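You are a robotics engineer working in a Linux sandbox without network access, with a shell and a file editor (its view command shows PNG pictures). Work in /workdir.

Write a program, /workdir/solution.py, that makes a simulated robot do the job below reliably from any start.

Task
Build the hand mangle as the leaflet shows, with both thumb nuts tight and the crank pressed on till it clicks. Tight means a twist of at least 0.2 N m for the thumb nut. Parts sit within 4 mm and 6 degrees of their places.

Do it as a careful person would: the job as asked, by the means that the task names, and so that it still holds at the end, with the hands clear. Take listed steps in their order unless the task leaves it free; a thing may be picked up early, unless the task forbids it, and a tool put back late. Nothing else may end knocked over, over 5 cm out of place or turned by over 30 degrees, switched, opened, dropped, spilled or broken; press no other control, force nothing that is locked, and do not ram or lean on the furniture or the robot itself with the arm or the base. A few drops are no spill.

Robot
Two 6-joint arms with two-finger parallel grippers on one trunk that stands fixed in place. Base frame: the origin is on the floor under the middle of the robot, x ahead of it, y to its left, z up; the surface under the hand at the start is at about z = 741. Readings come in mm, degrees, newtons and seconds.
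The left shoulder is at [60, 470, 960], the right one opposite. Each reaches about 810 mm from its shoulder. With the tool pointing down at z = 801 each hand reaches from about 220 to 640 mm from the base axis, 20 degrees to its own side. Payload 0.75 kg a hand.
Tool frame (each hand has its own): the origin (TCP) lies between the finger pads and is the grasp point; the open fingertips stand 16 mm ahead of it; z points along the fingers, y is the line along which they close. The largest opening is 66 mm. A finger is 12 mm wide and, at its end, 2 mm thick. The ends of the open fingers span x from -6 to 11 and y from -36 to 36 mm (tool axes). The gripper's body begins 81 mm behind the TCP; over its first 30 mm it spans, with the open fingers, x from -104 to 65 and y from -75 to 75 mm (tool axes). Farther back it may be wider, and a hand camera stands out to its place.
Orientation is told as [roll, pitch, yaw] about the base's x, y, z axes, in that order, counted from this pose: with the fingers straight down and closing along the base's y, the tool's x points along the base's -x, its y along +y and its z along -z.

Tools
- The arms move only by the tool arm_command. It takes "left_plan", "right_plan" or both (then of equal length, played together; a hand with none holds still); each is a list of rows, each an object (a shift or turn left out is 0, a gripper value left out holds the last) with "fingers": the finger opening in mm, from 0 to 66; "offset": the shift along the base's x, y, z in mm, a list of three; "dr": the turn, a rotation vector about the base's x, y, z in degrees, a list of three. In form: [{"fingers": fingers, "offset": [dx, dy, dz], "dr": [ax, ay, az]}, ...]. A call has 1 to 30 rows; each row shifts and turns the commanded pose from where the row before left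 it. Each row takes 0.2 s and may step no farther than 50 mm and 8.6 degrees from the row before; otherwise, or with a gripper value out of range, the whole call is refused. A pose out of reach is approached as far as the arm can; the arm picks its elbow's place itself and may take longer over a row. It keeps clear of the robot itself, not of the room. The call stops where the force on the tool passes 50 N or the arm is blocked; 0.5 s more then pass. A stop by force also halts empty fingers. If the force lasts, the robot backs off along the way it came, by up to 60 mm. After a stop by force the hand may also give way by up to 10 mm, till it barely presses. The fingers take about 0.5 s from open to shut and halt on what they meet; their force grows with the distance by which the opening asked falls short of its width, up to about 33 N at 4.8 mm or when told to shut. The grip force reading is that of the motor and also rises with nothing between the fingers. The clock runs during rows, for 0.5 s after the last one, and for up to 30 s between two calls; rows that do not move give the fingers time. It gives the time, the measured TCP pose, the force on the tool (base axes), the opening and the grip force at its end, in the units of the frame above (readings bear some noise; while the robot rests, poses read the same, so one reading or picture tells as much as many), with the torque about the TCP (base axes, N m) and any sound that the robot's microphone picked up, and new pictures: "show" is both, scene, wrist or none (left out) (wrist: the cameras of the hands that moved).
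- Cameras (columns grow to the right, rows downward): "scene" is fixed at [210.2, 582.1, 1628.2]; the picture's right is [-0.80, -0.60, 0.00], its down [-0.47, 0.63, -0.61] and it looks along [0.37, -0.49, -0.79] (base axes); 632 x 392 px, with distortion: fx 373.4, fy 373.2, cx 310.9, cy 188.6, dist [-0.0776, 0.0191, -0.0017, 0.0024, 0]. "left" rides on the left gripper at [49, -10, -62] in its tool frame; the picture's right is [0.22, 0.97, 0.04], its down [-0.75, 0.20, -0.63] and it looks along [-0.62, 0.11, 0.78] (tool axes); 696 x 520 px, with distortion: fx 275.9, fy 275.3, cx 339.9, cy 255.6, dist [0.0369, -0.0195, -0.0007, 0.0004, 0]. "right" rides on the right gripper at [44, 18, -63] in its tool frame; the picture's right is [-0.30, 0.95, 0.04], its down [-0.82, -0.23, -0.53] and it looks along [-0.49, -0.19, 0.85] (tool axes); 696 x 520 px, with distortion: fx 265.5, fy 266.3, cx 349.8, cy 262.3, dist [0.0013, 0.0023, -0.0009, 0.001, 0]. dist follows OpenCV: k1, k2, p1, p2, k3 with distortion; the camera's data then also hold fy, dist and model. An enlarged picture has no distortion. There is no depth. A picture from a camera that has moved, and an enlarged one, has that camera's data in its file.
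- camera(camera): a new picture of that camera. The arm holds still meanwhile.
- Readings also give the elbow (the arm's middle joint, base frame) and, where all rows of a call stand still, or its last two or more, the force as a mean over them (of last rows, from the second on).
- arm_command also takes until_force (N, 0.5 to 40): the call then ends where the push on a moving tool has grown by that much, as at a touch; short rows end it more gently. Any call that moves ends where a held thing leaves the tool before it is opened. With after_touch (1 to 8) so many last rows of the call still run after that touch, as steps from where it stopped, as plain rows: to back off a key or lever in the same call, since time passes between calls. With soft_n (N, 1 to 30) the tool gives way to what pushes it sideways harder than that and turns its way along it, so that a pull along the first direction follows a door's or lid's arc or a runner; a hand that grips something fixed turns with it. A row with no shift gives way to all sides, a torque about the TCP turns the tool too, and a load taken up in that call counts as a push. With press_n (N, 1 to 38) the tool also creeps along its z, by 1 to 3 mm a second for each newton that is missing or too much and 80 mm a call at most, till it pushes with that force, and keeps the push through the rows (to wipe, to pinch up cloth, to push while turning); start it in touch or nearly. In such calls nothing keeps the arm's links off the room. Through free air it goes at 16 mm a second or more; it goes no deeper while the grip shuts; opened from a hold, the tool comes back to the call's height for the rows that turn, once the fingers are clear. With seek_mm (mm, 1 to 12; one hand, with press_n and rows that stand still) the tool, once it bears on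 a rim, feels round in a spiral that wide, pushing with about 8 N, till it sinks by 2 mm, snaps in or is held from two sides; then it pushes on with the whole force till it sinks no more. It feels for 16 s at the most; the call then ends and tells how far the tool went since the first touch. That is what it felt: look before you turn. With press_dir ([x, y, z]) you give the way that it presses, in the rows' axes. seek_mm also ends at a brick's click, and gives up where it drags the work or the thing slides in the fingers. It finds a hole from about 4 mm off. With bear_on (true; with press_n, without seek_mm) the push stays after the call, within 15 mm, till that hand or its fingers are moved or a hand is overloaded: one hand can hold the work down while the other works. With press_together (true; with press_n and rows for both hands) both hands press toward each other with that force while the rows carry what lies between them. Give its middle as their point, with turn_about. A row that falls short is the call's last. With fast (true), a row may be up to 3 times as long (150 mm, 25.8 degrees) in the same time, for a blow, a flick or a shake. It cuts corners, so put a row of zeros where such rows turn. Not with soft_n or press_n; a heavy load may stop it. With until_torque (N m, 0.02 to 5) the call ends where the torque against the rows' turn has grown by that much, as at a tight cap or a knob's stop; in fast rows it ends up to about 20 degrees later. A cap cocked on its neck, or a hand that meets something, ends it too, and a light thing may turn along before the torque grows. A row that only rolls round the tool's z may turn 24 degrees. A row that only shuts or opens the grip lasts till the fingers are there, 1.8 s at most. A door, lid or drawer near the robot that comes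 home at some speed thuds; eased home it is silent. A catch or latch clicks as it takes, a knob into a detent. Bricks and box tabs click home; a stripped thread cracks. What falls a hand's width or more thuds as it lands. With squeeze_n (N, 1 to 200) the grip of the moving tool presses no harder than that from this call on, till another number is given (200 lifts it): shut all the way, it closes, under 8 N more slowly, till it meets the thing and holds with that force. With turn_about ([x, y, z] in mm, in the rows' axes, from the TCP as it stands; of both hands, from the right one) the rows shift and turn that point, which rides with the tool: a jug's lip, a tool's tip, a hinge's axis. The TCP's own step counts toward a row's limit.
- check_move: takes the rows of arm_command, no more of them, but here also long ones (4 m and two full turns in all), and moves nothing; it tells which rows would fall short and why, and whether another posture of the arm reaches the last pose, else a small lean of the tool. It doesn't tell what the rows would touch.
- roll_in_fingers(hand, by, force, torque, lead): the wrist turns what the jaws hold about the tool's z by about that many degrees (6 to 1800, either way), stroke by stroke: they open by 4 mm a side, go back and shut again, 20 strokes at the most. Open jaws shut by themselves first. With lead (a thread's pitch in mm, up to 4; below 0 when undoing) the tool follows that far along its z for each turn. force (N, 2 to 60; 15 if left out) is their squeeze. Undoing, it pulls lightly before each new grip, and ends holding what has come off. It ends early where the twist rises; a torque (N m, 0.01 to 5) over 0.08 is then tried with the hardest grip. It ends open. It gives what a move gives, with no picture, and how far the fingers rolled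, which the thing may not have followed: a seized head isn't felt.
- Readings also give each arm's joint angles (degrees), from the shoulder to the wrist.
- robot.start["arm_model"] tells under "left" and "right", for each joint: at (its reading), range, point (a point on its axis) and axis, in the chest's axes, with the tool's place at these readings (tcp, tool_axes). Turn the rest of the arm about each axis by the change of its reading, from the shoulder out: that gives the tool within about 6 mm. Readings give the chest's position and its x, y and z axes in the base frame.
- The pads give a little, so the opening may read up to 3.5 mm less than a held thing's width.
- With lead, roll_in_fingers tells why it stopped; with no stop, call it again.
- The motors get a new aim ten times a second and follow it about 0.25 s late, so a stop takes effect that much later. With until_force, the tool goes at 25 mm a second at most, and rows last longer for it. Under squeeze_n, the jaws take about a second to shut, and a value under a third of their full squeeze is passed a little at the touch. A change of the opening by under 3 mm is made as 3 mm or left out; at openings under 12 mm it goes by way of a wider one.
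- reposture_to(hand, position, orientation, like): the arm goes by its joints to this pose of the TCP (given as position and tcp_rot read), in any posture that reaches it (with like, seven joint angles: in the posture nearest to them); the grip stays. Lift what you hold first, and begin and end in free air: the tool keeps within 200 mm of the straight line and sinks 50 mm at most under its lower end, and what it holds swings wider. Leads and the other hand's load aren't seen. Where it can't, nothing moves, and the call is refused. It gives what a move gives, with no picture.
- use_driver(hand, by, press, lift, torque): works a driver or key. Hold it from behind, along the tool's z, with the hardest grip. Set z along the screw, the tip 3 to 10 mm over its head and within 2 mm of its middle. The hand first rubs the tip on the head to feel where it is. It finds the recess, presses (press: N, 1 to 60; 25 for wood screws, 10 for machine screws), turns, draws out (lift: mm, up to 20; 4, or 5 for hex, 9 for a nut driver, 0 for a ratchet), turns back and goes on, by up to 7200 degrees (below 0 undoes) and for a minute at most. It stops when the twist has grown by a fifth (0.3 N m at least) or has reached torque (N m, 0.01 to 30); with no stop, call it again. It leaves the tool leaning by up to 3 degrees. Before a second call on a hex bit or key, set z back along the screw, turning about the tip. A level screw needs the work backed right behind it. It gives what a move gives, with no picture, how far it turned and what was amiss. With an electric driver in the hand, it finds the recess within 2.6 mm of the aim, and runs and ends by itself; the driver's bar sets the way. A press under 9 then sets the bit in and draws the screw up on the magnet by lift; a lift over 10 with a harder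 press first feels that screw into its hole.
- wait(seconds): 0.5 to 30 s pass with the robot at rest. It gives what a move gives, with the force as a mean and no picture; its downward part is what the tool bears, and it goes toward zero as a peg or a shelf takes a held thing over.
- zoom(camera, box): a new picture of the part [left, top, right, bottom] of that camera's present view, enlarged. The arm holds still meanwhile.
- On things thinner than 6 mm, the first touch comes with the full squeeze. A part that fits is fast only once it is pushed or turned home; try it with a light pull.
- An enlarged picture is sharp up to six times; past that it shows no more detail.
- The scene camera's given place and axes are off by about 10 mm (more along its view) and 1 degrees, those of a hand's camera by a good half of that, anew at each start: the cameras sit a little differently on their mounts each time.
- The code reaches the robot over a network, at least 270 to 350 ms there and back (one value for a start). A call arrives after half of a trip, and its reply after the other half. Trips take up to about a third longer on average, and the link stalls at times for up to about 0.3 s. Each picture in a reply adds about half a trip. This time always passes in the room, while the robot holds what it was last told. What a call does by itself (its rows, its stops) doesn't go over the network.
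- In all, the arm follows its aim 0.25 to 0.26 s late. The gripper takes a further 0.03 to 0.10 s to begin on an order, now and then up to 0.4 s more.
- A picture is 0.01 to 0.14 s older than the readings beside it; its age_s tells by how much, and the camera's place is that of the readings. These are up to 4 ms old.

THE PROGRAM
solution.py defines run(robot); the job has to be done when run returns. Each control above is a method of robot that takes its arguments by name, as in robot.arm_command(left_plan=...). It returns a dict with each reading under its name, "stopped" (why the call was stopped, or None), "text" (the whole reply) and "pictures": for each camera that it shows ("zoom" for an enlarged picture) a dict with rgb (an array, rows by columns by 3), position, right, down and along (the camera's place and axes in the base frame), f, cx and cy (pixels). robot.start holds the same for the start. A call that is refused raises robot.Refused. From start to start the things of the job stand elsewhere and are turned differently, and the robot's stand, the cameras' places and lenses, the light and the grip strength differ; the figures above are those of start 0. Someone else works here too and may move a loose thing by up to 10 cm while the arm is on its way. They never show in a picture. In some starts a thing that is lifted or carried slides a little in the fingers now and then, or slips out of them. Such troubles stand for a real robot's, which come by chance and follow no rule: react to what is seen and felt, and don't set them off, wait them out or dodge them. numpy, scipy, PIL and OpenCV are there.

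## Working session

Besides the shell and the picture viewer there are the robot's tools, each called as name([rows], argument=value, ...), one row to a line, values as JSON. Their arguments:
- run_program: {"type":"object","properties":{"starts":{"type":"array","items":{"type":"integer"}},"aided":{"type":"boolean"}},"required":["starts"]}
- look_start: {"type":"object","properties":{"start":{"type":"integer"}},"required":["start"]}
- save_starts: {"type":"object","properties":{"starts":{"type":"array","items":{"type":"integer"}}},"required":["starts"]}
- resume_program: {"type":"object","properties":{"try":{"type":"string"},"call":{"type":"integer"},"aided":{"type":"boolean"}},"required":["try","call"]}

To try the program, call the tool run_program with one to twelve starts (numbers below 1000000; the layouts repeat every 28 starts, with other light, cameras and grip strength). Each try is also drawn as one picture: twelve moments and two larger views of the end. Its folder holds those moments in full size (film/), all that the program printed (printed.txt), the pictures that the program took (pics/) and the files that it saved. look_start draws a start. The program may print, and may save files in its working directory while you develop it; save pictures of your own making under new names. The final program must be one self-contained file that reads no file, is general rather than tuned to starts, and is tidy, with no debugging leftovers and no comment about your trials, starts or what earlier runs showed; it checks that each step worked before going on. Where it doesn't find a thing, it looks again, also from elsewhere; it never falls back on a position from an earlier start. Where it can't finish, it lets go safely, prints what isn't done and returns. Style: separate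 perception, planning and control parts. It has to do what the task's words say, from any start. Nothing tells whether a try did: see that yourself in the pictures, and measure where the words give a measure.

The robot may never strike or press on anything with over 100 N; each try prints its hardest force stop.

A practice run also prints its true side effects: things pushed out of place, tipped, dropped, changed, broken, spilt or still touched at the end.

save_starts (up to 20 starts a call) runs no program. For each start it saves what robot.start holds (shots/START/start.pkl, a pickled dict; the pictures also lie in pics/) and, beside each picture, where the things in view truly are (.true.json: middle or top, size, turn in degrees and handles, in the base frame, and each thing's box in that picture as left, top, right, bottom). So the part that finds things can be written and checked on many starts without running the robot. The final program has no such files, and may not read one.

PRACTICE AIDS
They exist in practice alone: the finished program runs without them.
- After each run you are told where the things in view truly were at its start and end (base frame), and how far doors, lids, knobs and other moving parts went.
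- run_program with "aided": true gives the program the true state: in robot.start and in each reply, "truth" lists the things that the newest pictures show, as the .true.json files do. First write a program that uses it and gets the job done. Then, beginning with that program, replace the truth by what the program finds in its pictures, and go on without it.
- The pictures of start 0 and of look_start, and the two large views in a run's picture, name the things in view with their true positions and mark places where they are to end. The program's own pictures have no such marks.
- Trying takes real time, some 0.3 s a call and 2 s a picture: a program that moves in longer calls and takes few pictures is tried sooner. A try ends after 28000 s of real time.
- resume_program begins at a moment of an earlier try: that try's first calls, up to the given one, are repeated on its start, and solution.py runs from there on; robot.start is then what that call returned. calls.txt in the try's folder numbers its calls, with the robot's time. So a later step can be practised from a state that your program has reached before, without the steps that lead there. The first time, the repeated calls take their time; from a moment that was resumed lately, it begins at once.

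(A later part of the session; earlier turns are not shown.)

run_program(starts=[119,123,126,127,128,129,130,131,132,133,134,135])

```text
start 119: the program ran to its end; ended at 2050 s after 1044 calls; force stops 0; side effects: none; picture: runs/063_start119/film.png
truly, at the start (base frame, mm): mangle base middle [533.0, 42.0, 796.0], turned -103.0 degrees; drip pan middle [611.0, 295.0, 764.0], turned 173.0 degrees; feed shelf middle [390.0, 194.0, 755.0], turned 21.0 degrees; top bar middle [542.0, 371.0, 761.0], turned -1.0 degrees; long axle roller middle [539.0, 433.0, 776.0], turned -94.0 degrees; short axle roller middle [546.0, 508.0, 776.0], turned -94.0 degrees; square post middle [592.0, -183.0, 851.0], turned 4.0 degrees; beech bearing middle [340.0, -40.0, 764.0], turned -43.0 degrees; red bearing middle [530.0, -216.0, 776.0], turned -92.0 degrees; black bearing middle [635.0, -79.0, 759.0], turned -24.0 degrees; pressure spring middle [470.0, -278.0, 768.0], turned -21.0 degrees; thick washer middle [402.0, -288.0, 764.0], turned -90.0 degrees; square post middle [614.0, -249.0, 851.0], turned 1.0 degrees; beech bearing middle [768.0, -255.0, 764.0], turned 90.0 degrees; red bearing middle [335.0, -333.0, 776.0], turned 94.0 degrees; black bearing middle [399.0, -459.0, 759.0], turned 111.0 degrees
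truly, at the end (base frame, mm): mangle base middle [459.0, 67.0, 796.0], turned -107.0 degrees; drip pan middle [462.0, 66.0, 770.0], turned 73.0 degrees; feed shelf middle [411.0, 82.0, 839.0], turned 74.0 degrees; top bar middle [491.0, 59.0, 928.0], turned -107.0 degrees; long axle roller middle [460.0, 55.0, 826.0], turned 164.0 degrees; short axle roller middle [464.0, 67.0, 870.0], turned -16.0 degrees; beech bearing middle [510.0, 175.0, 809.0], turned -110.0 degrees; red bearing middle [510.0, 175.0, 848.0], turned -110.0 degrees; black bearing middle [511.0, 175.0, 882.0], turned -111.0 degrees; pressure spring middle [524.0, 170.0, 907.0], turned -126.0 degrees; square post middle [457.0, -54.0, 858.0], turned 73.0 degrees; beech bearing middle [443.0, -50.0, 809.0], turned -107.0 degrees; red bearing middle [444.0, -49.0, 848.0], turned -107.0 degrees; black bearing middle [444.0, -49.0, 882.0], turned -107.0 degrees; pressure spring middle [458.0, -53.0, 907.0], turned 64.0 degrees; thick washer middle [458.0, -54.0, 938.0], turned -178.0 degrees
The mangle is built.

start 123: the program ran to its end; ended at 2440 s after 1221 calls; force stops 0; side effects: none; picture: runs/063_start123/film.png
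truly, at the start (base frame, mm): mangle base middle [584.0, -58.0, 789.0], turned -107.0 degrees; drip pan middle [630.0, 167.0, 756.0], turned 176.0 degrees; feed shelf middle [385.0, 25.0, 748.0], turned 59.0 degrees; top bar middle [542.0, 235.0, 753.0], turned 180.0 degrees; long axle roller middle [559.0, 388.0, 768.0], turned 86.0 degrees; short axle roller middle [552.0, 313.0, 768.0], turned 86.0 degrees; square post middle [615.0, -265.0, 844.0], turned 5.0 degrees; beech bearing middle [521.0, -276.0, 763.0], turned 94.0 degrees; red bearing middle [349.0, -387.0, 769.0], turned -172.0 degrees; black bearing middle [528.0, -601.0, 752.0], turned -75.0 degrees; pressure spring middle [485.0, -379.0, 760.0], turned -63.0 degrees; thick washer middle [417.0, -405.0, 756.0], turned -77.0 degrees; square post middle [591.0, -332.0, 844.0], turned -87.0 degrees; beech bearing middle [527.0, -333.0, 763.0], turned -91.0 degrees; red bearing middle [460.0, -236.0, 768.0], turned -174.0 degrees; black bearing middle [754.0, -448.0, 752.0], turned -119.0 degrees
truly, at the end (base frame, mm): mangle base middle [443.0, -14.0, 789.0], turned -95.0 degrees; drip pan middle [449.0, -11.0, 766.0], turned 85.0 degrees; feed shelf middle [393.0, -9.0, 832.0], turned -95.0 degrees; top bar middle [476.0, -17.0, 921.0], turned 85.0 degrees; long axle roller middle [447.0, -28.0, 818.0], turned 175.0 degrees; short axle roller middle [449.0, -14.0, 863.0], turned -5.0 degrees; beech bearing middle [473.0, 102.0, 802.0], turned -99.0 degrees; red bearing middle [451.0, -131.0, 841.0], turned -95.0 degrees; black bearing middle [451.0, -131.0, 874.0], turned -96.0 degrees; pressure spring middle [465.0, -133.0, 900.0], turned 176.0 degrees; thick washer middle [486.0, 100.0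, 930.0], turned 47.0 degrees; square post middle [465.0, -133.0, 851.0], turned -95.0 degrees; beech bearing middle [451.0, -132.0, 802.0], turned -95.0 degrees; red bearing middle [473.0, 102.0, 841.0], turned -99.0 degrees; black bearing middle [473.0, 102.0, 874.0], turned -98.0 degrees; pressure spring middle [488.0, 99.0, 900.0], turned 78.0 degrees
Trouble: stopped in row 17 (left hand): the held thing left the tool; the commanded pose is now the measured one
Trouble: stopped in row 4 (right hand): the held thing left the tool; the commanded pose is now the measured one
Trouble: the right camera doesn't show the black bearing in its place
Trouble: stopped in row 4 (right hand): the arm was blocked; the commanded pose is now the measured one
The mangle is built.

start 126: the program ran to its end; ended at 2426 s after 1236 calls; force stops 0; side effects: none; picture: runs/063_start126/film.png
truly, at the start (base frame, mm): mangle base middle [566.0, 18.0, 798.0], turned -107.0 degrees; drip pan middle [679.0, 225.0, 766.0], turned 172.0 degrees; feed shelf middle [439.0, 192.0, 760.0], turned 118.0 degrees; top bar middle [598.0, 301.0, 763.0], turned 170.0 degrees; long axle roller middle [649.0, 453.0, 778.0], turned 75.0 degrees; short axle roller middle [627.0, 381.0, 778.0], turned 75.0 degrees; square post middle [578.0, -189.0, 853.0], turned 91.0 degrees; beech bearing middle [447.0, -485.0, 766.0], turned 113.0 degrees; red bearing middle [500.0, -271.0, 778.0], turned 105.0 degrees; black bearing middle [295.0, -471.0, 761.0], turned 84.0 degrees; pressure spring middle [419.0, -298.0, 770.0], turned -167.0 degrees; thick washer middle [374.0, -282.0, 766.0], turned -85.0 degrees; square post middle [588.0, -262.0, 853.0], turned -4.0 degrees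; beech bearing middle [210.0, -395.0, 766.0], turned -15.0 degrees; red bearing middle [343.0, -124.0, 778.0], turned 158.0 degrees; black bearing middle [451.0, -233.0, 767.0], turned -87.0 degrees
truly, at the end (base frame, mm): mangle base middle [458.0, 56.0, 798.0], turned -107.0 degrees; drip pan middle [462.0, 52.0, 775.0], turned -107.0 degrees; feed shelf middle [410.0, 71.0, 841.0], turned 73.0 degrees; top bar middle [489.0, 46.0, 930.0], turned 72.0 degrees; long axle roller middle [457.0, 41.0, 827.0], turned -18.0 degrees; short axle roller middle [463.0, 54.0, 872.0], turned -18.0 degrees; beech bearing middle [440.0, -61.0, 811.0], turned -108.0 degrees; red bearing middle [440.0, -61.0, 850.0], turned -108.0 degrees; black bearing middle [441.0, -61.0, 884.0], turned -109.0 degrees; pressure spring middle [454.0, -66.0, 909.0], turned -5.0 degrees; thick washer middle [524.0, 158.0, 939.0], turned 46.0 degrees; beech bearing middle [511.0, 163.0, 811.0], turned -108.0 degrees; red bearing middle [512.0, 162.0, 850.0], turned -108.0 degrees; black bearing middle [512.0, 162.0, 884.0], turned -108.0 degrees; pressure spring middle [526.0, 157.0, 909.0], turned 1.0 degrees; thumb nut middle [525.0, 158.0, 950.0], turned 3.0 degrees
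Trouble: the square post doesn't go into its place
Trouble: the right camera doesn't show the square post in its place
Trouble: the right camera doesn't show the crank in its place
The mangle is built.

start 127: the program ran to its end; ended at 1941 s after 1024 calls; force stops 0; side effects: none; picture: runs/063_start127/film.png
truly, at the start (base frame, mm): mangle base middle [514.0, -31.0, 796.0], turned -68.0 degrees; drip pan middle [541.0, 203.0, 764.0], turned -164.0 degrees; feed shelf middle [379.0, 163.0, 761.0], turned -161.0 degrees; top bar middle [425.0, 241.0, 761.0], turned -161.0 degrees; long axle roller middle [400.0, 387.0, 776.0], turned 106.0 degrees; short axle roller middle [418.0, 314.0, 776.0], turned 106.0 degrees; square post middle [617.0, -197.0, 851.0], turned -161.0 degrees; beech bearing middle [292.0, 38.0, 764.0], turned 125.0 degrees; red bearing middle [527.0, -312.0, 776.0], turned -106.0 degrees; black bearing middle [380.0, -483.0, 765.0], turned -85.0 degrees; pressure spring middle [491.0, -397.0, 768.0], turned 167.0 degrees; thick washer middle [444.0, -402.0, 764.0], turned -77.0 degrees; square post middle [626.0, -287.0, 851.0], turned -157.0 degrees; beech bearing middle [757.0, -288.0, 764.0], turned 151.0 degrees; red bearing middle [483.0, -591.0, 770.0], turned -69.0 degrees; black bearing middle [609.0, -518.0, 759.0], turned -15.0 degrees
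truly, at the end (base frame, mm): mangle base middle [409.0, -40.0, 796.0], turned -76.0 degrees; drip pan middle [415.0, -40.0, 770.0], turned 104.0 degrees; feed shelf middle [361.0, -52.0, 839.0], turned -76.0 degrees; top bar middle [440.0, -32.0, 928.0], turned 104.0 degrees; long axle roller middle [417.0, -51.0, 826.0], turned 14.0 degrees; short axle roller middle [414.0, -39.0, 870.0], turned 13.0 degrees; square post middle [412.0, 82.0, 858.0], turned -77.0 degrees; beech bearing middle [398.0, 79.0, 809.0], turned -77.0 degrees; red bearing middle [399.0, 79.0, 848.0], turned -77.0 degrees; black bearing middle [399.0, 79.0, 882.0], turned -77.0 degrees; pressure spring middle [412.0, 82.0, 907.0], turned 54.0 degrees; square post middle [468.0, -145.0, 858.0], turned -76.0 degrees; beech bearing middle [455.0, -149.0, 809.0], turned -76.0 degrees; red bearing middle [454.0, -148.0, 848.0], turned -76.0 degrees; black bearing middle [454.0, -149.0, 882.0], turned -76.0 degrees; pressure spring middle [468.0, -145.0, 907.0], turned -121.0 degrees
Trouble: the square post doesn't go into its place
Trouble: stopped in row 4 (right hand): the held thing left the tool; the commanded pose is now the measured one
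The mangle is built.

start 128: the program ran to its end; ended at 2123 s after 1095 calls; force stops 0; side effects: none; picture: runs/063_start128/film.png
truly, at the start (base frame, mm): mangle base middle [544.0, -99.0, 793.0], turned -110.0 degrees; drip pan middle [596.0, 104.0, 760.0], turned -29.0 degrees; feed shelf middle [418.0, 111.0, 756.0], turned -114.0 degrees; top bar middle [552.0, 197.0, 757.0], turned 151.0 degrees; long axle roller middle [597.0, 336.0, 772.0], turned 68.0 degrees; short axle roller middle [567.0, 267.0, 772.0], turned 68.0 degrees; square post middle [580.0, -340.0, 848.0], turned 78.0 degrees; beech bearing middle [261.0, -273.0, 761.0], turned 174.0 degrees; red bearing middle [401.0, -323.0, 773.0], turned 31.0 degrees; black bearing middle [376.0, -177.0, 756.0], turned 13.0 degrees; pressure spring middle [398.0, -415.0, 764.0], turned -130.0 degrees; thick washer middle [353.0, -424.0, 760.0], turned -92.0 degrees; square post middle [569.0, -379.0, 848.0], turned 165.0 degrees; beech bearing middle [480.0, -364.0, 767.0], turned 165.0 degrees; red bearing middle [413.0, -97.0, 767.0], turned 17.0 degrees; black bearing middle [330.0, -41.0, 756.0], turned -83.0 degrees
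truly, at the end (base frame, mm): mangle base middle [416.0, -36.0, 793.0], turned -112.0 degrees; drip pan middle [422.0, -39.0, 766.0], turned -113.0 degrees; feed shelf middle [370.0, -17.0, 836.0], turned -113.0 degrees; top bar middle [447.0, -49.0, 925.0], turned 67.0 degrees; long axle roller middle [416.0, -51.0, 822.0], turned 158.0 degrees; short axle roller middle [421.0, -38.0, 866.0], turned -22.0 degrees; square post middle [491.0, 59.0, 854.0], turned 66.0 degrees; beech bearing middle [478.0, 65.0, 806.0], turned -115.0 degrees; red bearing middle [389.0, -152.0, 845.0], turned -112.0 degrees; black bearing middle [389.0, -152.0, 878.0], turned -113.0 degrees; pressure spring middle [402.0, -157.0, 904.0], turned -69.0 degrees; thick washer middle [491.0, 60.0, 934.0], turned 133.0 degrees; square post middle [402.0, -157.0, 854.0], turned 158.0 degrees; beech bearing middle [389.0, -152.0, 806.0], turned -112.0 degrees; red bearing middle [478.0, 65.0, 845.0], turned -116.0 degrees; black bearing middle [478.0, 65.0, 878.0], turned -116.0 degrees
Trouble: stopped in row 16 (left hand): the held thing left the tool; the commanded pose is now the measured one
The mangle is built.

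start 129: the program ran to its end; ended at 2094 s after 1046 calls; force stops 0; side effects: none; picture: runs/063_start129/film.png
truly, at the start (base frame, mm): mangle base middle [506.0, -17.0, 797.0], turned -82.0 degrees; drip pan middle [484.0, 220.0, 765.0], turned -159.0 degrees; feed shelf middle [337.0, 50.0, 756.0], turned -72.0 degrees; top bar middle [398.0, 250.0, 762.0], turned 20.0 degrees; long axle roller middle [360.0, 406.0, 777.0], turned 105.0 degrees; short axle roller middle [378.0, 333.0, 777.0], turned 106.0 degrees; square post middle [609.0, -204.0, 852.0], turned -82.0 degrees; beech bearing middle [365.0, -164.0, 765.0], turned -103.0 degrees; red bearing middle [526.0, -306.0, 777.0], turned -37.0 degrees; black bearing middle [729.0, -340.0, 760.0], turned -129.0 degrees; pressure spring middle [470.0, -355.0, 769.0], turned 24.0 degrees; thick washer middle [431.0, -370.0, 765.0], turned 81.0 degrees; square post middle [621.0, -267.0, 852.0], turned -81.0 degrees; beech bearing middle [471.0, -247.0, 771.0], turned -96.0 degrees; red bearing middle [400.0, -533.0, 771.0], turned -119.0 degrees; black bearing middle [589.0, -509.0, 760.0], turned 57.0 degrees
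truly, at the end (base frame, mm): mangle base middle [406.0, -13.0, 797.0], turned -79.0 degrees; drip pan middle [413.0, -13.0, 771.0], turned 102.0 degrees; feed shelf middle [357.0, -24.0, 840.0], turned -79.0 degrees; top bar middle [439.0, -6.0, 929.0], turned -78.0 degrees; long axle roller middle [413.0, -26.0, 826.0], turned 11.0 degrees; short axle roller middle [411.0, -11.0, 871.0], turned 12.0 degrees; beech bearing middle [401.0, 106.0, 810.0], turned -82.0 degrees; red bearing middle [401.0, 107.0, 849.0], turned -82.0 degrees; black bearing middle [401.0, 106.0, 883.0], turned -82.0 degrees; pressure spring middle [462.0, -121.0, 908.0], turned 176.0 degrees; square post middle [462.0, -121.0, 859.0], turned 11.0 degrees; beech bearing middle [448.0, -124.0, 810.0], turned -78.0 degrees; red bearing middle [449.0, -123.0, 849.0], turned -79.0 degrees; black bearing middle [449.0, -123.0, 883.0], turned -79.0 degrees; pressure spring middle [415.0, 109.0, 908.0], turned 41.0 degrees; thick washer middle [461.0, -121.0, 938.0], turned 141.0 degrees
Trouble: the left camera doesn't show the beech bearing in its place
Trouble: stopped in row 1 (left hand): the held thing left the tool; the commanded pose is now the measured one
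Trouble: stopped in row 4 (left hand): the held thing left the tool; the commanded pose is now the measured one
The mangle is built.

start 130: the program ran to its end; ended at 2322 s after 1184 calls; force stops 0; side effects: none; picture: runs/063_start130/film.png
truly, at the start (base frame, mm): mangle base middle [466.0, 59.0, 796.0], turned -86.0 degrees; drip pan middle [515.0, 299.0, 763.0], turned -173.0 degrees; feed shelf middle [294.0, 199.0, 759.0], turned -68.0 degrees; top bar middle [422.0, 360.0, 760.0], turned -166.0 degrees; long axle roller middle [407.0, 415.0, 775.0], turned -82.0 degrees; short axle roller middle [398.0, 490.0, 775.0], turned -82.0 degrees; square post middle [578.0, -162.0, 851.0], turned 93.0 degrees; beech bearing middle [641.0, -303.0, 767.0], turned 14.0 degrees; red bearing middle [480.0, -245.0, 775.0], turned -92.0 degrees; black bearing middle [501.0, -164.0, 765.0], turned 56.0 degrees; pressure spring middle [447.0, -291.0, 767.0], turned 57.0 degrees; thick washer middle [381.0, -304.0, 763.0], turned 114.0 degrees; square post middle [581.0, -227.0, 851.0], turned 7.0 degrees; beech bearing middle [472.0, -452.0, 764.0], turned 168.0 degrees; red bearing middle [325.0, 50.0, 769.0], turned -70.0 degrees; black bearing middle [300.0, -90.0, 759.0], turned -67.0 degrees
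truly, at the end (base frame, mm): mangle base middle [430.0, 48.0, 796.0], turned -93.0 degrees; drip pan middle [435.0, 48.0, 769.0], turned -93.0 degrees; feed shelf middle [380.0, 52.0, 839.0], turned 87.0 degrees; top bar middle [463.0, 47.0, 928.0], turned 87.0 degrees; long axle roller middle [435.0, 37.0, 825.0], turned -3.0 degrees; short axle roller middle [436.0, 48.0, 869.0], turned -3.0 degrees; beech bearing middle [455.0, 165.0, 809.0], turned -96.0 degrees; red bearing middle [443.0, -69.0, 847.0], turned -93.0 degrees; black bearing middle [443.0, -69.0, 881.0], turned -93.0 degrees; beech bearing middle [443.0, -69.0, 809.0], turned -93.0 degrees; red bearing middle [455.0, 165.0, 847.0], turned -96.0 degrees; black bearing middle [455.0, 165.0, 881.0], turned -96.0 degrees; pressure spring middle [457.0, -70.0, 907.0], turned 122.0 degrees; thumb nut middle [469.0, 164.0, 947.0], turned 98.0 degrees; mangle crank middle [426.0, -130.0, 798.0], turned 177.0 degrees; roller board middle [414.0, 383.0, 752.0], turned -82.0 degrees
Trouble: the red bearing doesn't go into its place
Trouble: stopped in row 4 (left hand): the held thing left the tool; the commanded pose is now the measured one
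Trouble: the right camera doesn't show the washer in its place
Trouble: stopped in row 1 (right hand): the held thing left the tool; the commanded pose is now the measured one
Trouble: the left camera doesn't show the feed shelf in its place
The mangle is built.

start 131: the program ran to its end; ended at 1955 s after 960 calls; force stops 0; side effects: none; picture: runs/063_start131/film.png
truly, at the start (base frame, mm): mangle base middle [527.0, 28.0, 787.0], turned -80.0 degrees; drip pan middle [466.0, 233.0, 755.0], turned -168.0 degrees; feed shelf middle [352.0, 31.0, 746.0], turned -34.0 degrees; top bar middle [430.0, 287.0, 752.0], turned -171.0 degrees; long axle roller middle [408.0, 435.0, 767.0], turned 99.0 degrees; short axle roller middle [418.0, 361.0, 767.0], turned 99.0 degrees; square post middle [661.0, -191.0, 842.0], turned -88.0 degrees; beech bearing middle [334.0, -239.0, 755.0], turned 163.0 degrees; red bearing middle [525.0, -212.0, 767.0], turned 89.0 degrees; black bearing middle [688.0, -340.0, 756.0], turned -163.0 degrees; pressure spring middle [539.0, -308.0, 759.0], turned 164.0 degrees; thick washer middle [465.0, -335.0, 755.0], turned 90.0 degrees; square post middle [665.0, -256.0, 842.0], turned 93.0 degrees; beech bearing middle [584.0, -262.0, 761.0], turned -32.0 degrees; red bearing middle [436.0, -277.0, 767.0], turned -114.0 degrees; black bearing middle [614.0, -167.0, 756.0], turned 121.0 degrees
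truly, at the end (base frame, mm): mangle base middle [424.0, 17.0, 787.0], turned -80.0 degrees; drip pan middle [430.0, 19.0, 761.0], turned 100.0 degrees; feed shelf middle [375.0, 9.0, 830.0], turned -80.0 degrees; top bar middle [457.0, 23.0, 919.0], turned 101.0 degrees; long axle roller middle [433.0, 4.0, 816.0], turned 11.0 degrees; short axle roller middle [429.0, 19.0, 861.0], turned 10.0 degrees; black bearing middle [464.0, -94.0, 873.0], turned -82.0 degrees; pressure spring middle [435.0, 138.0, 898.0], turned -111.0 degrees; square post middle [478.0, -92.0, 849.0], turned -170.0 degrees; beech bearing middle [464.0, -95.0, 800.0], turned -79.0 degrees; red bearing middle [464.0, -95.0, 839.0], turned -79.0 degrees; black bearing middle [421.0, 136.0, 873.0], turned -81.0 degrees; pressure spring middle [478.0, -92.0, 898.0], turned 113.0 degrees; thick washer middle [478.0, -93.0, 928.0], turned -130.0 degrees; thumb nut middle [478.0, -92.0, 939.0], turned 20.0 degrees; thumb nut middle [436.0, 139.0, 939.0], turned -173.0 degrees
The mangle is built.

start 132: the program ran to its end; ended at 2013 s after 998 calls; force stops 0; side effects: none; picture: runs/063_start132/film.png
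truly, at the start (base frame, mm): mangle base middle [553.0, -17.0, 788.0], turned -83.0 degrees; drip pan middle [550.0, 199.0, 755.0], turned 177.0 degrees; feed shelf middle [372.0, 31.0, 747.0], turned 17.0 degrees; top bar middle [449.0, 257.0, 752.0], turned -173.0 degrees; long axle roller middle [478.0, 419.0, 767.0], turned 87.0 degrees; short axle roller middle [472.0, 344.0, 767.0], turned 87.0 degrees; square post middle [638.0, -219.0, 843.0], turned -79.0 degrees; beech bearing middle [404.0, -81.0, 756.0], turned 43.0 degrees; red bearing middle [584.0, -281.0, 767.0], turned 12.0 degrees; black bearing middle [650.0, -349.0, 757.0], turned -8.0 degrees; pressure spring middle [503.0, -392.0, 759.0], turned 108.0 degrees; thick washer middle [461.0, -385.0, 755.0], turned -62.0 degrees; square post middle [650.0, -283.0, 843.0], turned 107.0 degrees; beech bearing middle [637.0, -470.0, 760.0], turned -174.0 degrees; red bearing middle [537.0, -519.0, 761.0], turned -173.0 degrees; black bearing middle [436.0, -165.0, 751.0], turned -167.0 degrees
truly, at the end (base frame, mm): mangle base middle [427.0, 2.0, 788.0], turned -83.0 degrees; drip pan middle [432.0, 2.0, 761.0], turned 97.0 degrees; top bar middle [459.0, 8.0, 920.0], turned 98.0 degrees; long axle roller middle [433.0, -11.0, 817.0], turned 8.0 degrees; short axle roller middle [432.0, 4.0, 861.0], turned 8.0 degrees; square post middle [444.0, 123.0, 849.0], turned 7.0 degrees; beech bearing middle [430.0, 122.0, 801.0], turned -84.0 degrees; red bearing middle [429.0, 122.0, 839.0], turned -85.0 degrees; black bearing middle [429.0, 122.0, 873.0], turned -84.0 degrees; thick washer middle [442.0, 124.0, 929.0], turned 104.0 degrees; beech bearing middle [461.0, -111.0, 801.0], turned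 -82.0 degrees; red bearing middle [461.0, -111.0, 839.0], turned -82.0 degrees; pressure spring middle [443.0, 123.0, 899.0], turned -70.0 degrees; thumb nut middle [443.0, 124.0, 939.0], turned 175.0 degrees; thumb nut middle [475.0, -109.0, 939.0], turned -143.0 degrees; mangle crank middle [457.0, -177.0, 790.0], turned 8.0 degrees
Trouble: the left camera doesn't show the beech bearing in its place
The mangle is built.

start 133: the program ran to its end; ended at 1883 s after 1020 calls; force stops 0; side effects: none; picture: runs/063_start133/film.png
truly, at the start (base frame, mm): mangle base middle [538.0, 3.0, 791.0], turned -104.0 degrees; drip pan middle [617.0, 249.0, 759.0], turned 173.0 degrees; feed shelf middle [388.0, 41.0, 750.0], turned -92.0 degrees; top bar middle [519.0, 326.0, 756.0], turned 177.0 degrees; long axle roller middle [547.0, 399.0, 771.0], turned 83.0 degrees; short axle roller middle [558.0, 473.0, 771.0], turned 83.0 degrees; square post middle [604.0, -212.0, 846.0], turned 164.0 degrees; beech bearing middle [453.0, -173.0, 765.0], turned -128.0 degrees; red bearing middle [446.0, -370.0, 771.0], turned -124.0 degrees; black bearing middle [539.0, -514.0, 754.0], turned -142.0 degrees; pressure spring middle [431.0, -303.0, 763.0], turned 77.0 degrees; thick washer middle [384.0, -315.0, 759.0], turned -100.0 degrees; square post middle [595.0, -276.0, 846.0], turned 83.0 degrees; beech bearing middle [521.0, -253.0, 765.0], turned -133.0 degrees; red bearing middle [316.0, -100.0, 765.0], turned 142.0 degrees; black bearing middle [318.0, -201.0, 760.0], turned -61.0 degrees
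truly, at the end (base frame, mm): mangle base middle [463.0, 60.0, 791.0], turned -110.0 degrees; drip pan middle [466.0, 58.0, 765.0], turned 71.0 degrees; feed shelf middle [416.0, 76.0, 834.0], turned -110.0 degrees; top bar middle [495.0, 50.0, 923.0], turned 70.0 degrees; long axle roller middle [463.0, 47.0, 820.0], turned 160.0 degrees; short axle roller middle [469.0, 58.0, 865.0], turned 160.0 degrees; beech bearing middle [521.0, 164.0, 804.0], turned -112.0 degrees; red bearing middle [442.0, -56.0, 843.0], turned -110.0 degrees; black bearing middle [443.0, -56.0, 877.0], turned -110.0 degrees; pressure spring middle [457.0, -61.0, 902.0], turned 56.0 degrees; beech bearing middle [442.0, -57.0, 804.0], turned -110.0 degrees; red bearing middle [521.0, 164.0, 843.0], turned -111.0 degrees; black bearing middle [521.0, 164.0, 877.0], turned -111.0 degrees; pressure spring middle [535.0, 159.0, 902.0], turned 84.0 degrees; thumb nut middle [455.0, -61.0, 943.0], turned -55.0 degrees; thumb nut middle [534.0, 160.0, 943.0], turned 106.0 degrees
The mangle is built.

start 134: the program ran to its end; ended at 2295 s after 1168 calls; force stops 0; side effects: none; picture: runs/063_start134/film.png
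truly, at the start (base frame, mm): mangle base middle [528.0, -2.0, 789.0], turned -81.0 degrees; drip pan middle [543.0, 251.0, 757.0], turned -175.0 degrees; feed shelf middle [353.0, 107.0, 748.0], turned -31.0 degrees; top bar middle [458.0, 323.0, 754.0], turned 179.0 degrees; long axle roller middle [441.0, 459.0, 769.0], turned 95.0 degrees; short axle roller middle [445.0, 384.0, 769.0], turned 95.0 degrees; square post middle [626.0, -194.0, 844.0], turned 95.0 degrees; beech bearing middle [414.0, -135.0, 757.0], turned 154.0 degrees; red bearing middle [538.0, -268.0, 769.0], turned -3.0 degrees; black bearing middle [601.0, -402.0, 758.0], turned 29.0 degrees; pressure spring middle [359.0, -366.0, 761.0], turned -136.0 degrees; thick washer middle [435.0, -343.0, 757.0], turned 101.0 degrees; square post middle [632.0, -259.0, 844.0], turned 8.0 degrees; beech bearing middle [692.0, -349.0, 760.0], turned 175.0 degrees; red bearing middle [397.0, -49.0, 763.0], turned -101.0 degrees; black bearing middle [469.0, -490.0, 752.0], turned -48.0 degrees
truly, at the end (base frame, mm): mangle base middle [435.0, 44.0, 789.0], turned -85.0 degrees; drip pan middle [439.0, 46.0, 763.0], turned -85.0 degrees; feed shelf middle [385.0, 39.0, 832.0], turned 95.0 degrees; top bar middle [468.0, 48.0, 921.0], turned 95.0 degrees; long axle roller middle [442.0, 33.0, 818.0], turned -174.0 degrees; short axle roller middle [441.0, 46.0, 863.0], turned -174.0 degrees; beech bearing middle [443.0, 163.0, 802.0], turned -86.0 degrees; red bearing middle [466.0, -70.0, 841.0], turned -84.0 degrees; black bearing middle [443.0, 163.0, 875.0], turned -85.0 degrees; pressure spring middle [479.0, -69.0, 900.0], turned 24.0 degrees; beech bearing middle [466.0, -70.0, 802.0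], turned -84.0 degrees; red bearing middle [443.0, 163.0, 841.0], turned -85.0 degrees; black bearing middle [466.0, -69.0, 875.0], turned -86.0 degrees; thumb nut middle [480.0, -68.0, 941.0], turned 63.0 degrees; thumb nut middle [457.0, 164.0, 941.0], turned 133.0 degrees; mangle crank middle [464.0, -133.0, 792.0], turned 6.0 degrees
Trouble: stopped in row 4 (left hand): the held thing left the tool; the commanded pose is now the measured one
The mangle is built.

start 135: the program ran to its end; ended at 2156 s after 1091 calls; force stops 0; side effects: none; picture: runs/063_start135/film.png
truly, at the start (base frame, mm): mangle base middle [528.0, -144.0, 782.0], turned -94.0 degrees; drip pan middle [625.0, 68.0, 750.0], turned 178.0 degrees; feed shelf middle [445.0, 62.0, 747.0], turned 178.0 degrees; top bar middle [530.0, 147.0, 747.0], turned -176.0 degrees; long axle roller middle [546.0, 285.0, 762.0], turned 88.0 degrees; short axle roller middle [542.0, 210.0, 762.0], turned 88.0 degrees; square post middle [592.0, -423.0, 837.0], turned -121.0 degrees; beech bearing middle [291.0, -545.0, 756.0], turned 12.0 degrees; red bearing middle [485.0, -433.0, 762.0], turned -140.0 degrees; black bearing middle [623.0, -240.0, 745.0], turned 4.0 degrees; pressure spring middle [422.0, -465.0, 754.0], turned 141.0 degrees; thick washer middle [354.0, -464.0, 750.0], turned 78.0 degrees; square post middle [567.0, -483.0, 837.0], turned 67.0 degrees; beech bearing middle [466.0, -613.0, 756.0], turned 110.0 degrees; red bearing middle [356.0, -76.0, 756.0], turned 161.0 degrees; black bearing middle [359.0, -213.0, 745.0], turned 47.0 degrees
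truly, at the end (base frame, mm): mangle base middle [374.0, -122.0, 782.0], turned -97.0 degrees; drip pan middle [380.0, -121.0, 756.0], turned 83.0 degrees; feed shelf middle [324.0, -114.0, 825.0], turned 83.0 degrees; top bar middle [408.0, -124.0, 914.0], turned 83.0 degrees; long axle roller middle [377.0, -135.0, 812.0], turned 173.0 degrees; short axle roller middle [381.0, -120.0, 856.0], turned -7.0 degrees; beech bearing middle [408.0, -8.0, 795.0], turned -99.0 degrees; red bearing middle [379.0, -239.0, 834.0], turned -98.0 degrees; black bearing middle [408.0, -7.0, 868.0], turned -99.0 degrees; pressure spring middle [393.0, -241.0, 893.0], turned 163.0 degrees; thick washer middle [422.0, -8.0, 923.0], turned -76.0 degrees; square post middle [393.0, -241.0, 844.0], turned -8.0 degrees; beech bearing middle [378.0, -240.0, 795.0], turned -97.0 degrees; red bearing middle [408.0, -7.0, 834.0], turned -99.0 degrees; black bearing middle [379.0, -238.0, 868.0], turned -101.0 degrees; pressure spring middle [422.0, -9.0, 893.0], turned -38.0 degrees
Trouble: the left camera doesn't show the red bearing in its place
Trouble: stopped in row 3 (left hand): the held thing left the tool; the commanded pose is now the measured one
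The mangle is built.
```

```bash
cd /workdir; cp solution.py solution_063.py; ls runs/063_start123 runs/063_start123/film; ls runs/063_start123/pics | wc -l; sed -n 1,103p src/b2_parts.py
```

```text
runs/063_start123:
calls.txt
film
film.png
pics
printed.txt
solution.py

runs/063_start123/film:
00_0s.png
01_52s.png
02_136s.png
03_230s.png
04_367s.png
05_576s.png
06_884s.png
07_1098s.png
08_1360s.png
09_1673s.png
10_2060s.png
11_2440s.png
776
# =============================================================================
# Model of the mangle
#
# The base's frame has x to the right and y to the back, as seen from the feed
# side, and its origin in the middle of its underside.
# =============================================================================

POST_X, POST_Y, POST_TOP, AXLE_Y, PILLAR_X = 117.0, 33.5, 207.0, 5.5, 55.0
BOARD, PLATE, PEG, GROOVE = 6.0, 12.0, 14.0, 6.35


def base_shape():
    shape = Shape().block((-149.5, -64.5, 1), (149.5, 64.5, 11.5))
    for side in (-1, 1):
        shape.rod((-146, side * 62.5, 9.5), (146, side * 62.5, 9.5), 2.5, sides=0.6, ends=(0, 0), solid=False)
        shape.rod((side * 147.5, -61, 9.5), (side * 147.5, 61, 9.5), 2.5, sides=0.6, ends=(0, 0), solid=False)
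        pedestal, pillar, rib = side * POST_X, side * PILLAR_X, AXLE_Y + side * 31.5
        shape.box((pedestal - 16.85, -14.8, 12), (pedestal + 16.85, 52.7, 44))
        shape.rectangle((pedestal, POST_Y, 44), 7.3, 7.3, 2)
        shape.block((pillar - 7.5, -58.3, 12), (pillar + 7.5, -41.7, 84))
        for x, y in itertools.product((pillar - 6, pillar + 6), (-56.8, -43.2)):
            shape.rod((x, y, 14), (x, y, 82), 2, sides=0.5, ends=(0, 0), solid=False)
        shape.rod((pillar, -50, 84), (pillar, -50, 95), 4, ends=(0.5, 0)).circle((pillar, -50, 97), Z, 2.8, 2)
        shape.box((side * 78.5 - 1.5, -14, 12), (side * 78.5 + 1.5, 26, 17), 0.4, 0, 0.4)
        shape.box((-30, rib - 1.5, 12), (30, rib + 1.5, 17), 0.4, 0, 0.4)
    return shape


def pan_shape():
    def rim(half_x, half_y, radius, z):
        return [(sx * (half_x - radius) + radius * np.cos(angle), sy * (half_y - radius) + radius * np.sin(angle), z)
                for k, (sx, sy) in enumerate([(1, 1), (-1, 1), (-1, -1), (1, -1)])
                for angle in (k + np.arange(4) / 3) * np.pi / 2]

    shape = Shape().path(rim(75, 28, 4, 19.5), closed=True).path(rim(73.7, 26.7, 2.7, 19.5), 0.5, closed=True)
    shape.path(rim(74.5, 27.5, 4, 1), closed=True).block((-73, -26, 0), (73, 26, 1.5))
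    for side in (-1, 1):
        shape.block((-72, side * 27 - 0.8, 1), (72, side * 27 + 0.8, 19))
        shape.block((side * 74 - 0.8, -25, 1), (side * 74 + 0.8, 25, 19))
    return shape


def post_shape():
    shape = Shape().box((-7, -7, 2.5), (7, 7, 172)).rectangle((0, 0, 0), 5.2, 5.2, 0.5).rectangle((0, 0, 175), 5.65, 5.65)
    shape.block((-5.2, -5.2, 0), (5.2, 5.2, 175)).rod((0, 0, 175), (0, 0, 192), 4, ends=(0, 0))
    return shape.rod((0, 0, 192), (0, 0, 195), 4, 3, ends=(0, 2))


def bearing_shape(height, grooves):
    """The origin is under the square hole; grooves names the faces that have one by their heights."""
    shape, groove, radius = Shape(), AXLE_Y - POST_Y, GROOVE
    shape.block((-15, -46, 0), (15, groove - radius, height)).block((-15, groove + radius, 0), (15, 18, height))
    shape.block((-15, -46, radius * (0 in grooves)), (15, 18, height - radius * (height in grooves)))
    for z, inward in ((0, 1), (height, -1)):
        shape.rectangle((0, 0, z), 7.75, 7.75, 2)
        spans = [(-46, groove - radius), (groove + radius, 18)] if z in grooves else [(-46, 18)]
        for near, far in spans:
            shape.rectangle((0, (near + far) / 2, z), 15, (far - near) / 2)
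        for x in (-15, 15):
            arc = [(x, groove + radius * np.cos(a), z + inward * radius * np.sin(a)) for a in np.linspace(0, np.pi, 9)]
            shape.path(arc, z in grooves)
    for x, y in itertools.product((-15, 15), (-46, 18)):
        shape.path([(x, y, 0), (x, y, height)])
    return shape


def roller_shape(right_end):
    shape = Shape().rod((-84.5, 0, 0), (84.5, 0, 0), 22, sides=0.6)
    for side, end in ((-1, 134), (1, right_end)):
        shape.rod((side * 84.5, 0, 0), (side * 100, 0, 0), 9)
        shape.rod((side * 100, 0, 0), (side * (end - 1), 0, 0), 6, sides=1.5, ends=(0.5, 1.5))
    return shape


def spring_shape():
    shape = Shape().rod((0, 0, 1), (0, 0, 27), 14, sides=0.7)
    return shape.circle((0, 0, 27.5), Z, 11.5).circle((0, 0, 0.5), Z, 11.5).block((-1, -1, 0), (1, 1, 28))


def bar_shape():
    shape = Shape().box((-135, -14, 0), (135, 14, 14))
    for x, z in itertools.product((-POST_X, POST_X), (0, 14)):
        shape.rectangle((x, 0, z), 8, 8, 2)
    return shape


def shelf_shape():
    shape = Shape().box((-70, -24, 0), (70, 24, 15))
    for x, z in itertools.product((-55, 55), (0, 15)):
        shape.circle((x, 0, z), Z, 4.85, 2)
    return shape


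def washer_shape():
    shape = Shape().rod((0, 0, 0.5), (0, 0, 3.5), 13).block((-1, -1, 0), (1, 1, 4))
    return shape.circle((0, 0, 3.7), Z, 4.7).circle((0, 0, 0.3), Z, 4.7)


def nut_shape():
    shape = Shape().rod((0, 0, 6.7), (0, 0, 17), 13.9, ends=(1, 0)).rod((0, 0, 0), (0, 0, 18), 9, ends=(0.7, 0))
    return shape.circle((0, 0, 18), Z, 13.2).circle((0, 0, 18), Z, 4.8, 1.5).circle((0, 0, 0), Z, 4.8, 1.5)
```

View /workdir/runs/063_start123/film.png

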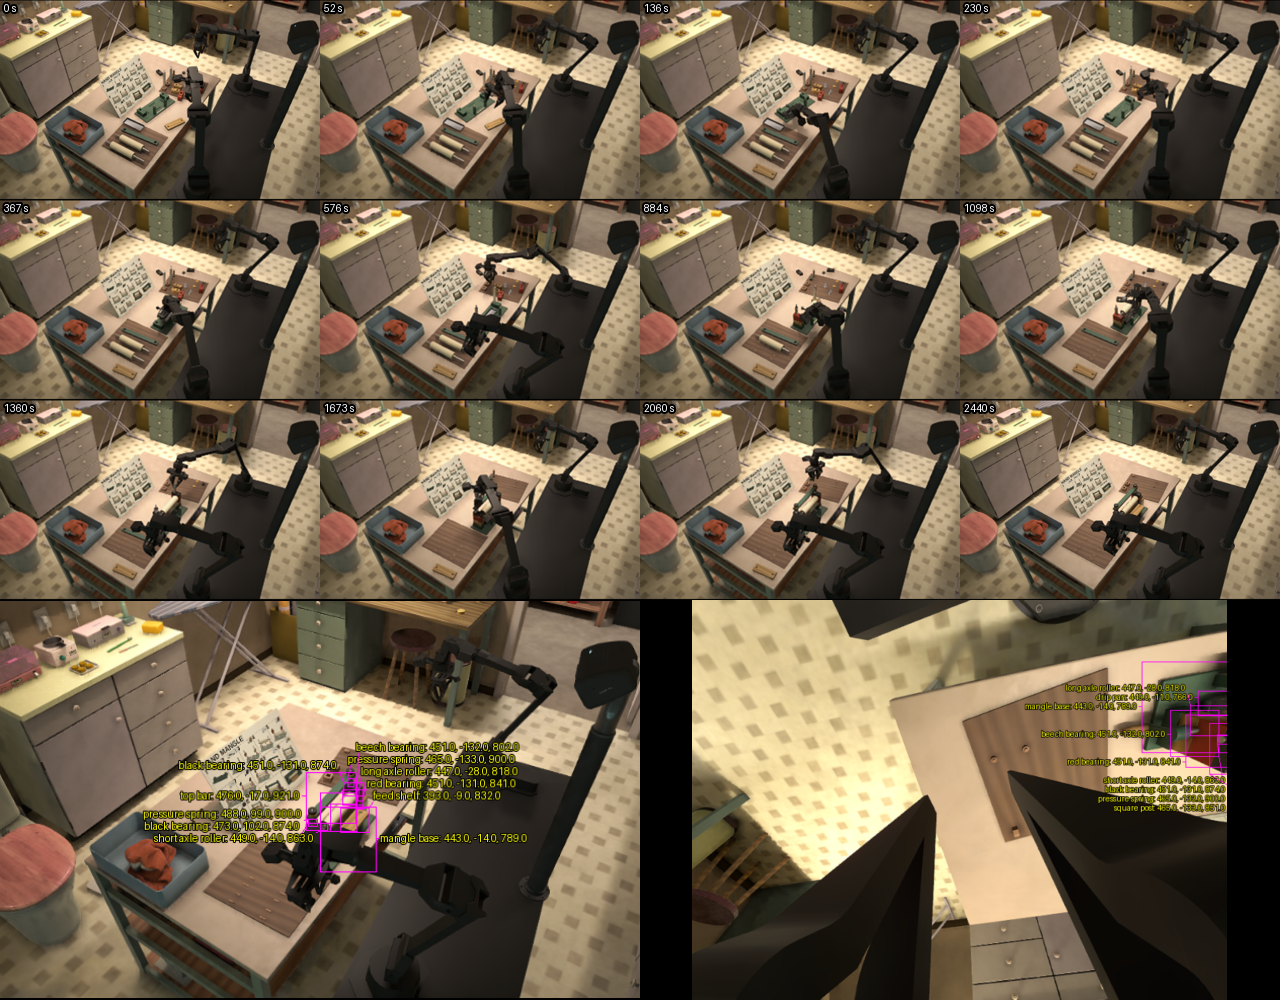

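```bash
cd /workdir; sed -n 283,313p src/b2_parts.py; grep -n -A3 "^PAN" src/b2_parts.py; sed -n '/^class Thing/,$p' src/e2_hand.py; head -3 runs/063_start123/calls.txt | cut -c1-200; ls runs/063_start123/pics | head -4
```

```text
@dataclass(eq=False)
class Seat:
    """Where a part goes on the base, and the shift that would take it just clear of there.

    guide is the kind of part that it meets first. entries are the poses, against its place, in which it can be let go,
    and spare is how far short of them will do.
    """
    kind: Kind
    place: np.ndarray
    way: np.ndarray
    guide: Kind = None
    entries: tuple = (np.eye(4),)
    spare: float = 2.0


def leaflet_steps():
    """The seats of each step, in the leaflet's order."""
    def pair(kind, z, *entry):
        return [Seat(kind, shift(x, POST_Y, z), (POST_TOP + 1 - z) * Z, POST, *entry) for x in (-POST_X, POST_X)]

    def roller(kind, z, bearing):
        return [Seat(kind, shift(0, AXLE_Y, z), 9 * Z, bearing)]

    pan = Seat(PAN, shift(0, AXLE_Y, 12), 5 * Z, spare=1.3)
    posts = [Seat(POST, shift(x, POST_Y, 12), 32 * Z, spare=3) for x in (-POST_X, POST_X)]
    bar = Seat(BAR, shift(0, POST_Y, 172.5), (POST_TOP - 171) * Z, POST)
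    crank = Seat(CRANK, shift(149.5, AXLE_Y, 77.3), 13 * X, LONG_ROLLER, [turn(X, angle * DEG) for angle in range(-150, 181, 30)], 5)
    shelf = Seat(SHELF, shift(0, -50, 84), 13 * Z, None, [shift(z=4) @ turn(X, 12 * DEG)])
    return [[pan], posts, pair(BEECH, 44.5), roller(LONG_ROLLER, 77.3, BEECH), pair(RED, 77.5), roller(SHORT_ROLLER, 121.3, RED),
            pair(BLACK, 121.5), pair(SPRING, 144.5, [shift(z=2)], 6), [bar], pair(WASHER, 186.5, [shift(z=3)], 6),
            pair(NUT, 190.5, [shift(z=7)], 3.5), [crank], [shelf]]
253:PAN = Kind('drip pan', pan_shape(), (-0.15, 0.29, 0.02), 0.05, (-Z, Z, Y), repeats(Z, 2),
254-           [Pinch((0, 0, 14), Y, 56, 4), Pinch((74.3, 0, 16), X, 2, 4, 11, blur=3.5)])
255-POST = Kind('square post', post_shape(), (-0.2, 0.38, -0.14), 0.1, (-Z, X), repeats(Z, 4),
256-            [Pinch((0, 0, z), X, 14, 8, cost) for z, cost in ((160, 0.5), (130, 0.2), (100, 0))] + [Pinch((0, 0, 110), X, 14, 3, 2)],
class Thing(Frame):
    """A thing in the scene; it comes clear when it is raised by its lift.

    It is fast once screwed or clicked on, and missed when a picture or a grip has failed to find it in its place.
    Its grace loosens the limits that plans for it keep to.
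    """

    def __init__(self, kind, parent, T):
        super().__init__(parent, inverse(parent.pose) @ T)
        self.kind = kind
        self.seat = self.holder = self.origin = None
        self.fast = self.missed = False
        self.failed_grips, self.grace = [], 0.0
        self.lift = 30 if kind is POST else 15

    @property
    def loose(self):
        return self.kind not in FLAT and self.seat is None

    @property
    def middle(self):
        return apply(self.pose, self.kind.shape.middle)

    @property
    def tilt(self):
        """Its angle against the way in which it usually lies."""
        return min(angle_between((self.pose @ S)[:3, :3] @ self.kind.downs[0], -Z) for S in self.kind.symmetries)

    @property
    def misfit(self):
        """How far it sits from its seat's place, as a share of what is allowed.

        A nut may still stand high, the pan less than others; what is threaded on a post can only seem to be a little aside or low.
        """
        place = self.kind.alike(self.seat.place, self.local)
        twist = twist_between(place, self.local, place[:3, 3])
        axle = place[:3, :3] @ self.kind.axle
        twist[2] += {NUT: -1, PAN: 1.3}.get(self.kind, 0) * np.clip(twist[2], 0, 8)
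        if self.seat.guide is POST:
            twist[:3] *= (0.5, 0.5, 1 if twist[2] > 0 else 0.35)
        return max(norm(twist[:3]) / 4, norm(twist[3:] - twist[3:] @ axle * axle) / max(6 * DEG, 3 / self.kind.shape.radius))

    @property
    def solids(self):
        return self.kind.shape.placed(self.pose)

    @property
    def skin(self):
        return apply(self.pose, self.kind.shape.skin)

    def correct(self, error):
        axle = self.kind.axle
        super().correct(np.r_[error[:3], error[3:] - error[3:] @ axle * axle])

    def guises(self):
        """Poses that it may have instead: swung round between the pads or on its axle, or like one that it was mistaken for."""
        if self.holder:
            return [self.parent.pose @ turn(Y, angle * DEG, (PAD_MIDDLE, 0, 10)) @ self.local for angle in range(-90, 91, 12)]
        if self.seat:
            return [self.pose @ turn(X, angle * DEG) for angle in range(12, 360, 12) if self.kind is CRANK]
        return [self.pose @ likeness for likeness in self.kind.likenesses]

    def leeway(self):
        """Columns of twists by which it may move all at once: in the fingers, in its seat or on the table."""
        middle, sway = self.middle, min(8.0, 500 / self.kind.shape.radius)
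        if self.holder:
            tool = self.holder.tool.pose
            basis = freedom(middle, (4, 2, 4), (sway / 2, 9, sway / 2), apply(tool, (PAD_MIDDLE, 0, 10)), tool)
        elif self.seat:
            basis = freedom(middle, 2.5, np.array([0.4, 0.4, 0.8]) * sway)
        else:
            basis = freedom(middle, (8, 8, 1.5 * self.loose), np.array([0.3 * self.loose, 0.3 * self.loose, 1]) * sway)
        axle = self.pose[:3, :3] @ self.kind.axle
        basis[3:] -= np.outer(axle, axle @ basis[3:])
        return basis
1 3.4 s arm_command
2 5.2 s arm_command
3 8.5 s arm_command
000_left.json
000_left.png
000_right.json
000_right.png
```

```bash
cd /workdir; for d in runs/060_* runs/062_*; do echo -n "${d#runs/} "; awk '/^PUT pan.*seat/{f=1; printf "%s %s %s %s| ", $3,$5,$6,$7} f&&/arrived/{a=$0} f&&/seated/{gsub(/ +/," ",a); gsub(/ +/," "); print a, $0; f=0}' $d/log.txt | tail -1; done | cut -c1-190
```

```text
060_start100 left (0, 0, 14)|  arrived True h -0.8 [ 0.4 -1.1 -0.8 0. 0.3 0.1]  seated [-1.3 -1.8 -1.2 0.1 0.4 -0. ]
060_start101 left (0, 0, 14)|  arrived True h -0.0 [ 2.6 0.5 -0. 0.1 0.4 0.2]  seated [ 1.3 1. -0.4 -0.2 0.1 0.1]
060_start104 left (0, 0, 14)|  arrived True h -0.0 [-0.2 2.4 -0. 0.2 -0.1 0.2]  seated [ 0.5 0.6 -1.4 0.1 0.3 -0.1]
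060_start105 left (0, 0, 14)|  arrived True h 0.7 [ 2.5 1.2 0.6 0.3 0.8 -0.3]  seated [ 1.2 1. -0.6 -0.2 -0.3 -0.1]
060_start106 left (0, 0, 14)|  arrived True h -0.3 [ 0.2 -0.2 -0.3 -0. 0.4 -0.1]  seated [ 0.9 0.9 -1.1 0. -0.3 -0.2]
060_start107 right (0, 0, 14)|  arrived True h -0.7 [-2.2 0.8 -0.7 0.1 0.2 -0.1]  seated [-0.6 1. -1. 0.2 -0.3 0. ]
060_start109 left (0, 0, 14)|  arrived True h -0.7 [-0.1 1.1 -0.7 0.1 0.2 0. ]  seated [ 0.5 1. -1.4 -0.1 0.2 0. ]
060_start111 left (74.3, 0, 16)|  arrived True h -5.7 [ 0.6 -1.6 -5.7 -0.5 0.5 -0.1]  seated [ 1. -1.1 -1.4 0.4 -0.1 0.2]
060_start91 left (0, 0, 14)|  arrived True h -0.3 [ 0.2 1.2 -0.3 0.2 -0.2 -0. ]  seated [ 0.5 0.9 -0.6 0.2 -0.7 -0.1]
060_start95 left (0, 0, 14)|  arrived True h -1.1 [-0.6 -0.5 -1.1 -0.1 0.4 -0. ]  seated [-0.3 -1.5 -1.1 0.1 0.6 -0.3]
060_start98 left (74.3, 0, 16)| left (0, 0, 14)|  arrived True h -0.7 [ 0.8 0.9 -0.7 0.2 0.1 0. ]  seated [ 0.7 0.7 -1.5 -0. 0.3 -0. ]
060_start99 left (0, 0, 14)|  arrived True h -0.6 [ 1.1 1.2 -0.6 0.4 0.4 -0.1]  seated [ 1. 0.8 -1.5 -0.1 0.3 -0. ]
062_start112 left (0, 0, 14)|  arrived True h -0.4 [-0.1 0.2 -0.4 -0.4 -0.2 0.2]  seated [ 0.4 -0.7 -1.3 0.1 0.1 -0. ]
062_start113 left (0, 0, 14)|  arrived True h -0.2 [ 1.5 0.9 -0.3 -0.2 0.1 0. ]  seated [ 0.6 0.6 -1.4 -0.2 0.1 -0.1]
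062_start114 left (0, 0, 14)|  arrived True h -0.6 [ 0.3 1.1 -0.6 0. 0.2 -0. ]  seated [ 0.7 0.9 -1.3 -0.1 0.2 -0.1]
062_start115 right (0, 0, 14)|  arrived True h -1.2 [-0.8 1.2 -1.2 0. -0.1 0. ]  seated [-0.8 1. -1.2 -0. -0.2 -0. ]
062_start116 left (0, 0, 14)|  arrived True h -0.1 [ 0.4 0.7 -0.1 -0. 0.5 -0. ]  seated [-0.7 0.8 -0.2 0. 0.1 -0.2]
062_start117 left (0, 0, 14)|  arrived True h 0.1 [-0.1 1.3 0.1 0.4 -0.1 -0.1]  seated [ 1.4 0.6 -0.5 -0.4 -0.6 -0.1]
062_start118 left (0, 0, 14)|  arrived True h -0.5 [-0.5 -0.1 -0.5 -0.1 -0.2 0.4]  seated [-0.8 -1.3 -1.3 0.2 0.4 0.3]
062_start120 left (74.3, 0, 16)| right (0, 0, 14)|  arrived True h -0.1 [ 0.3 0.7 -0.1 0.1 -0.3 -0.4]  seated [ 1.2 -0.2 -0.9 0. 0.4 0.1]
062_start121 left (0, 0, 14)|  arrived True h -0.7 [ 0.8 -0.8 -0.7 0.1 0.3 -0.2]  seated [ 1. -0.9 -1.3 -0.2 0.1 -0.1]
062_start122 left (0, 0, 14)|  arrived True h -0.5 [ 0.8 1.3 -0.5 0.1 0. -0. ]  seated [ 0.8 0.9 -1.1 -0.1 0.3 -0. ]
062_start124 left (0, 0, 14)|  arrived True h -1.0 [ 1. 0.5 -1. -0. 0.2 -0.2]  seated [ 0.7 0.9 -1.3 -0.2 0.3 -0. ]
062_start125 left (0, 0, 14)| left (0, 0, 14)|  arrived True h -0.7 [ 1. 0.8 -0.7 0. -0.1 0. ]  seated [ 0.3 0.8 -1.6 0.1 0. -0. ]
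```

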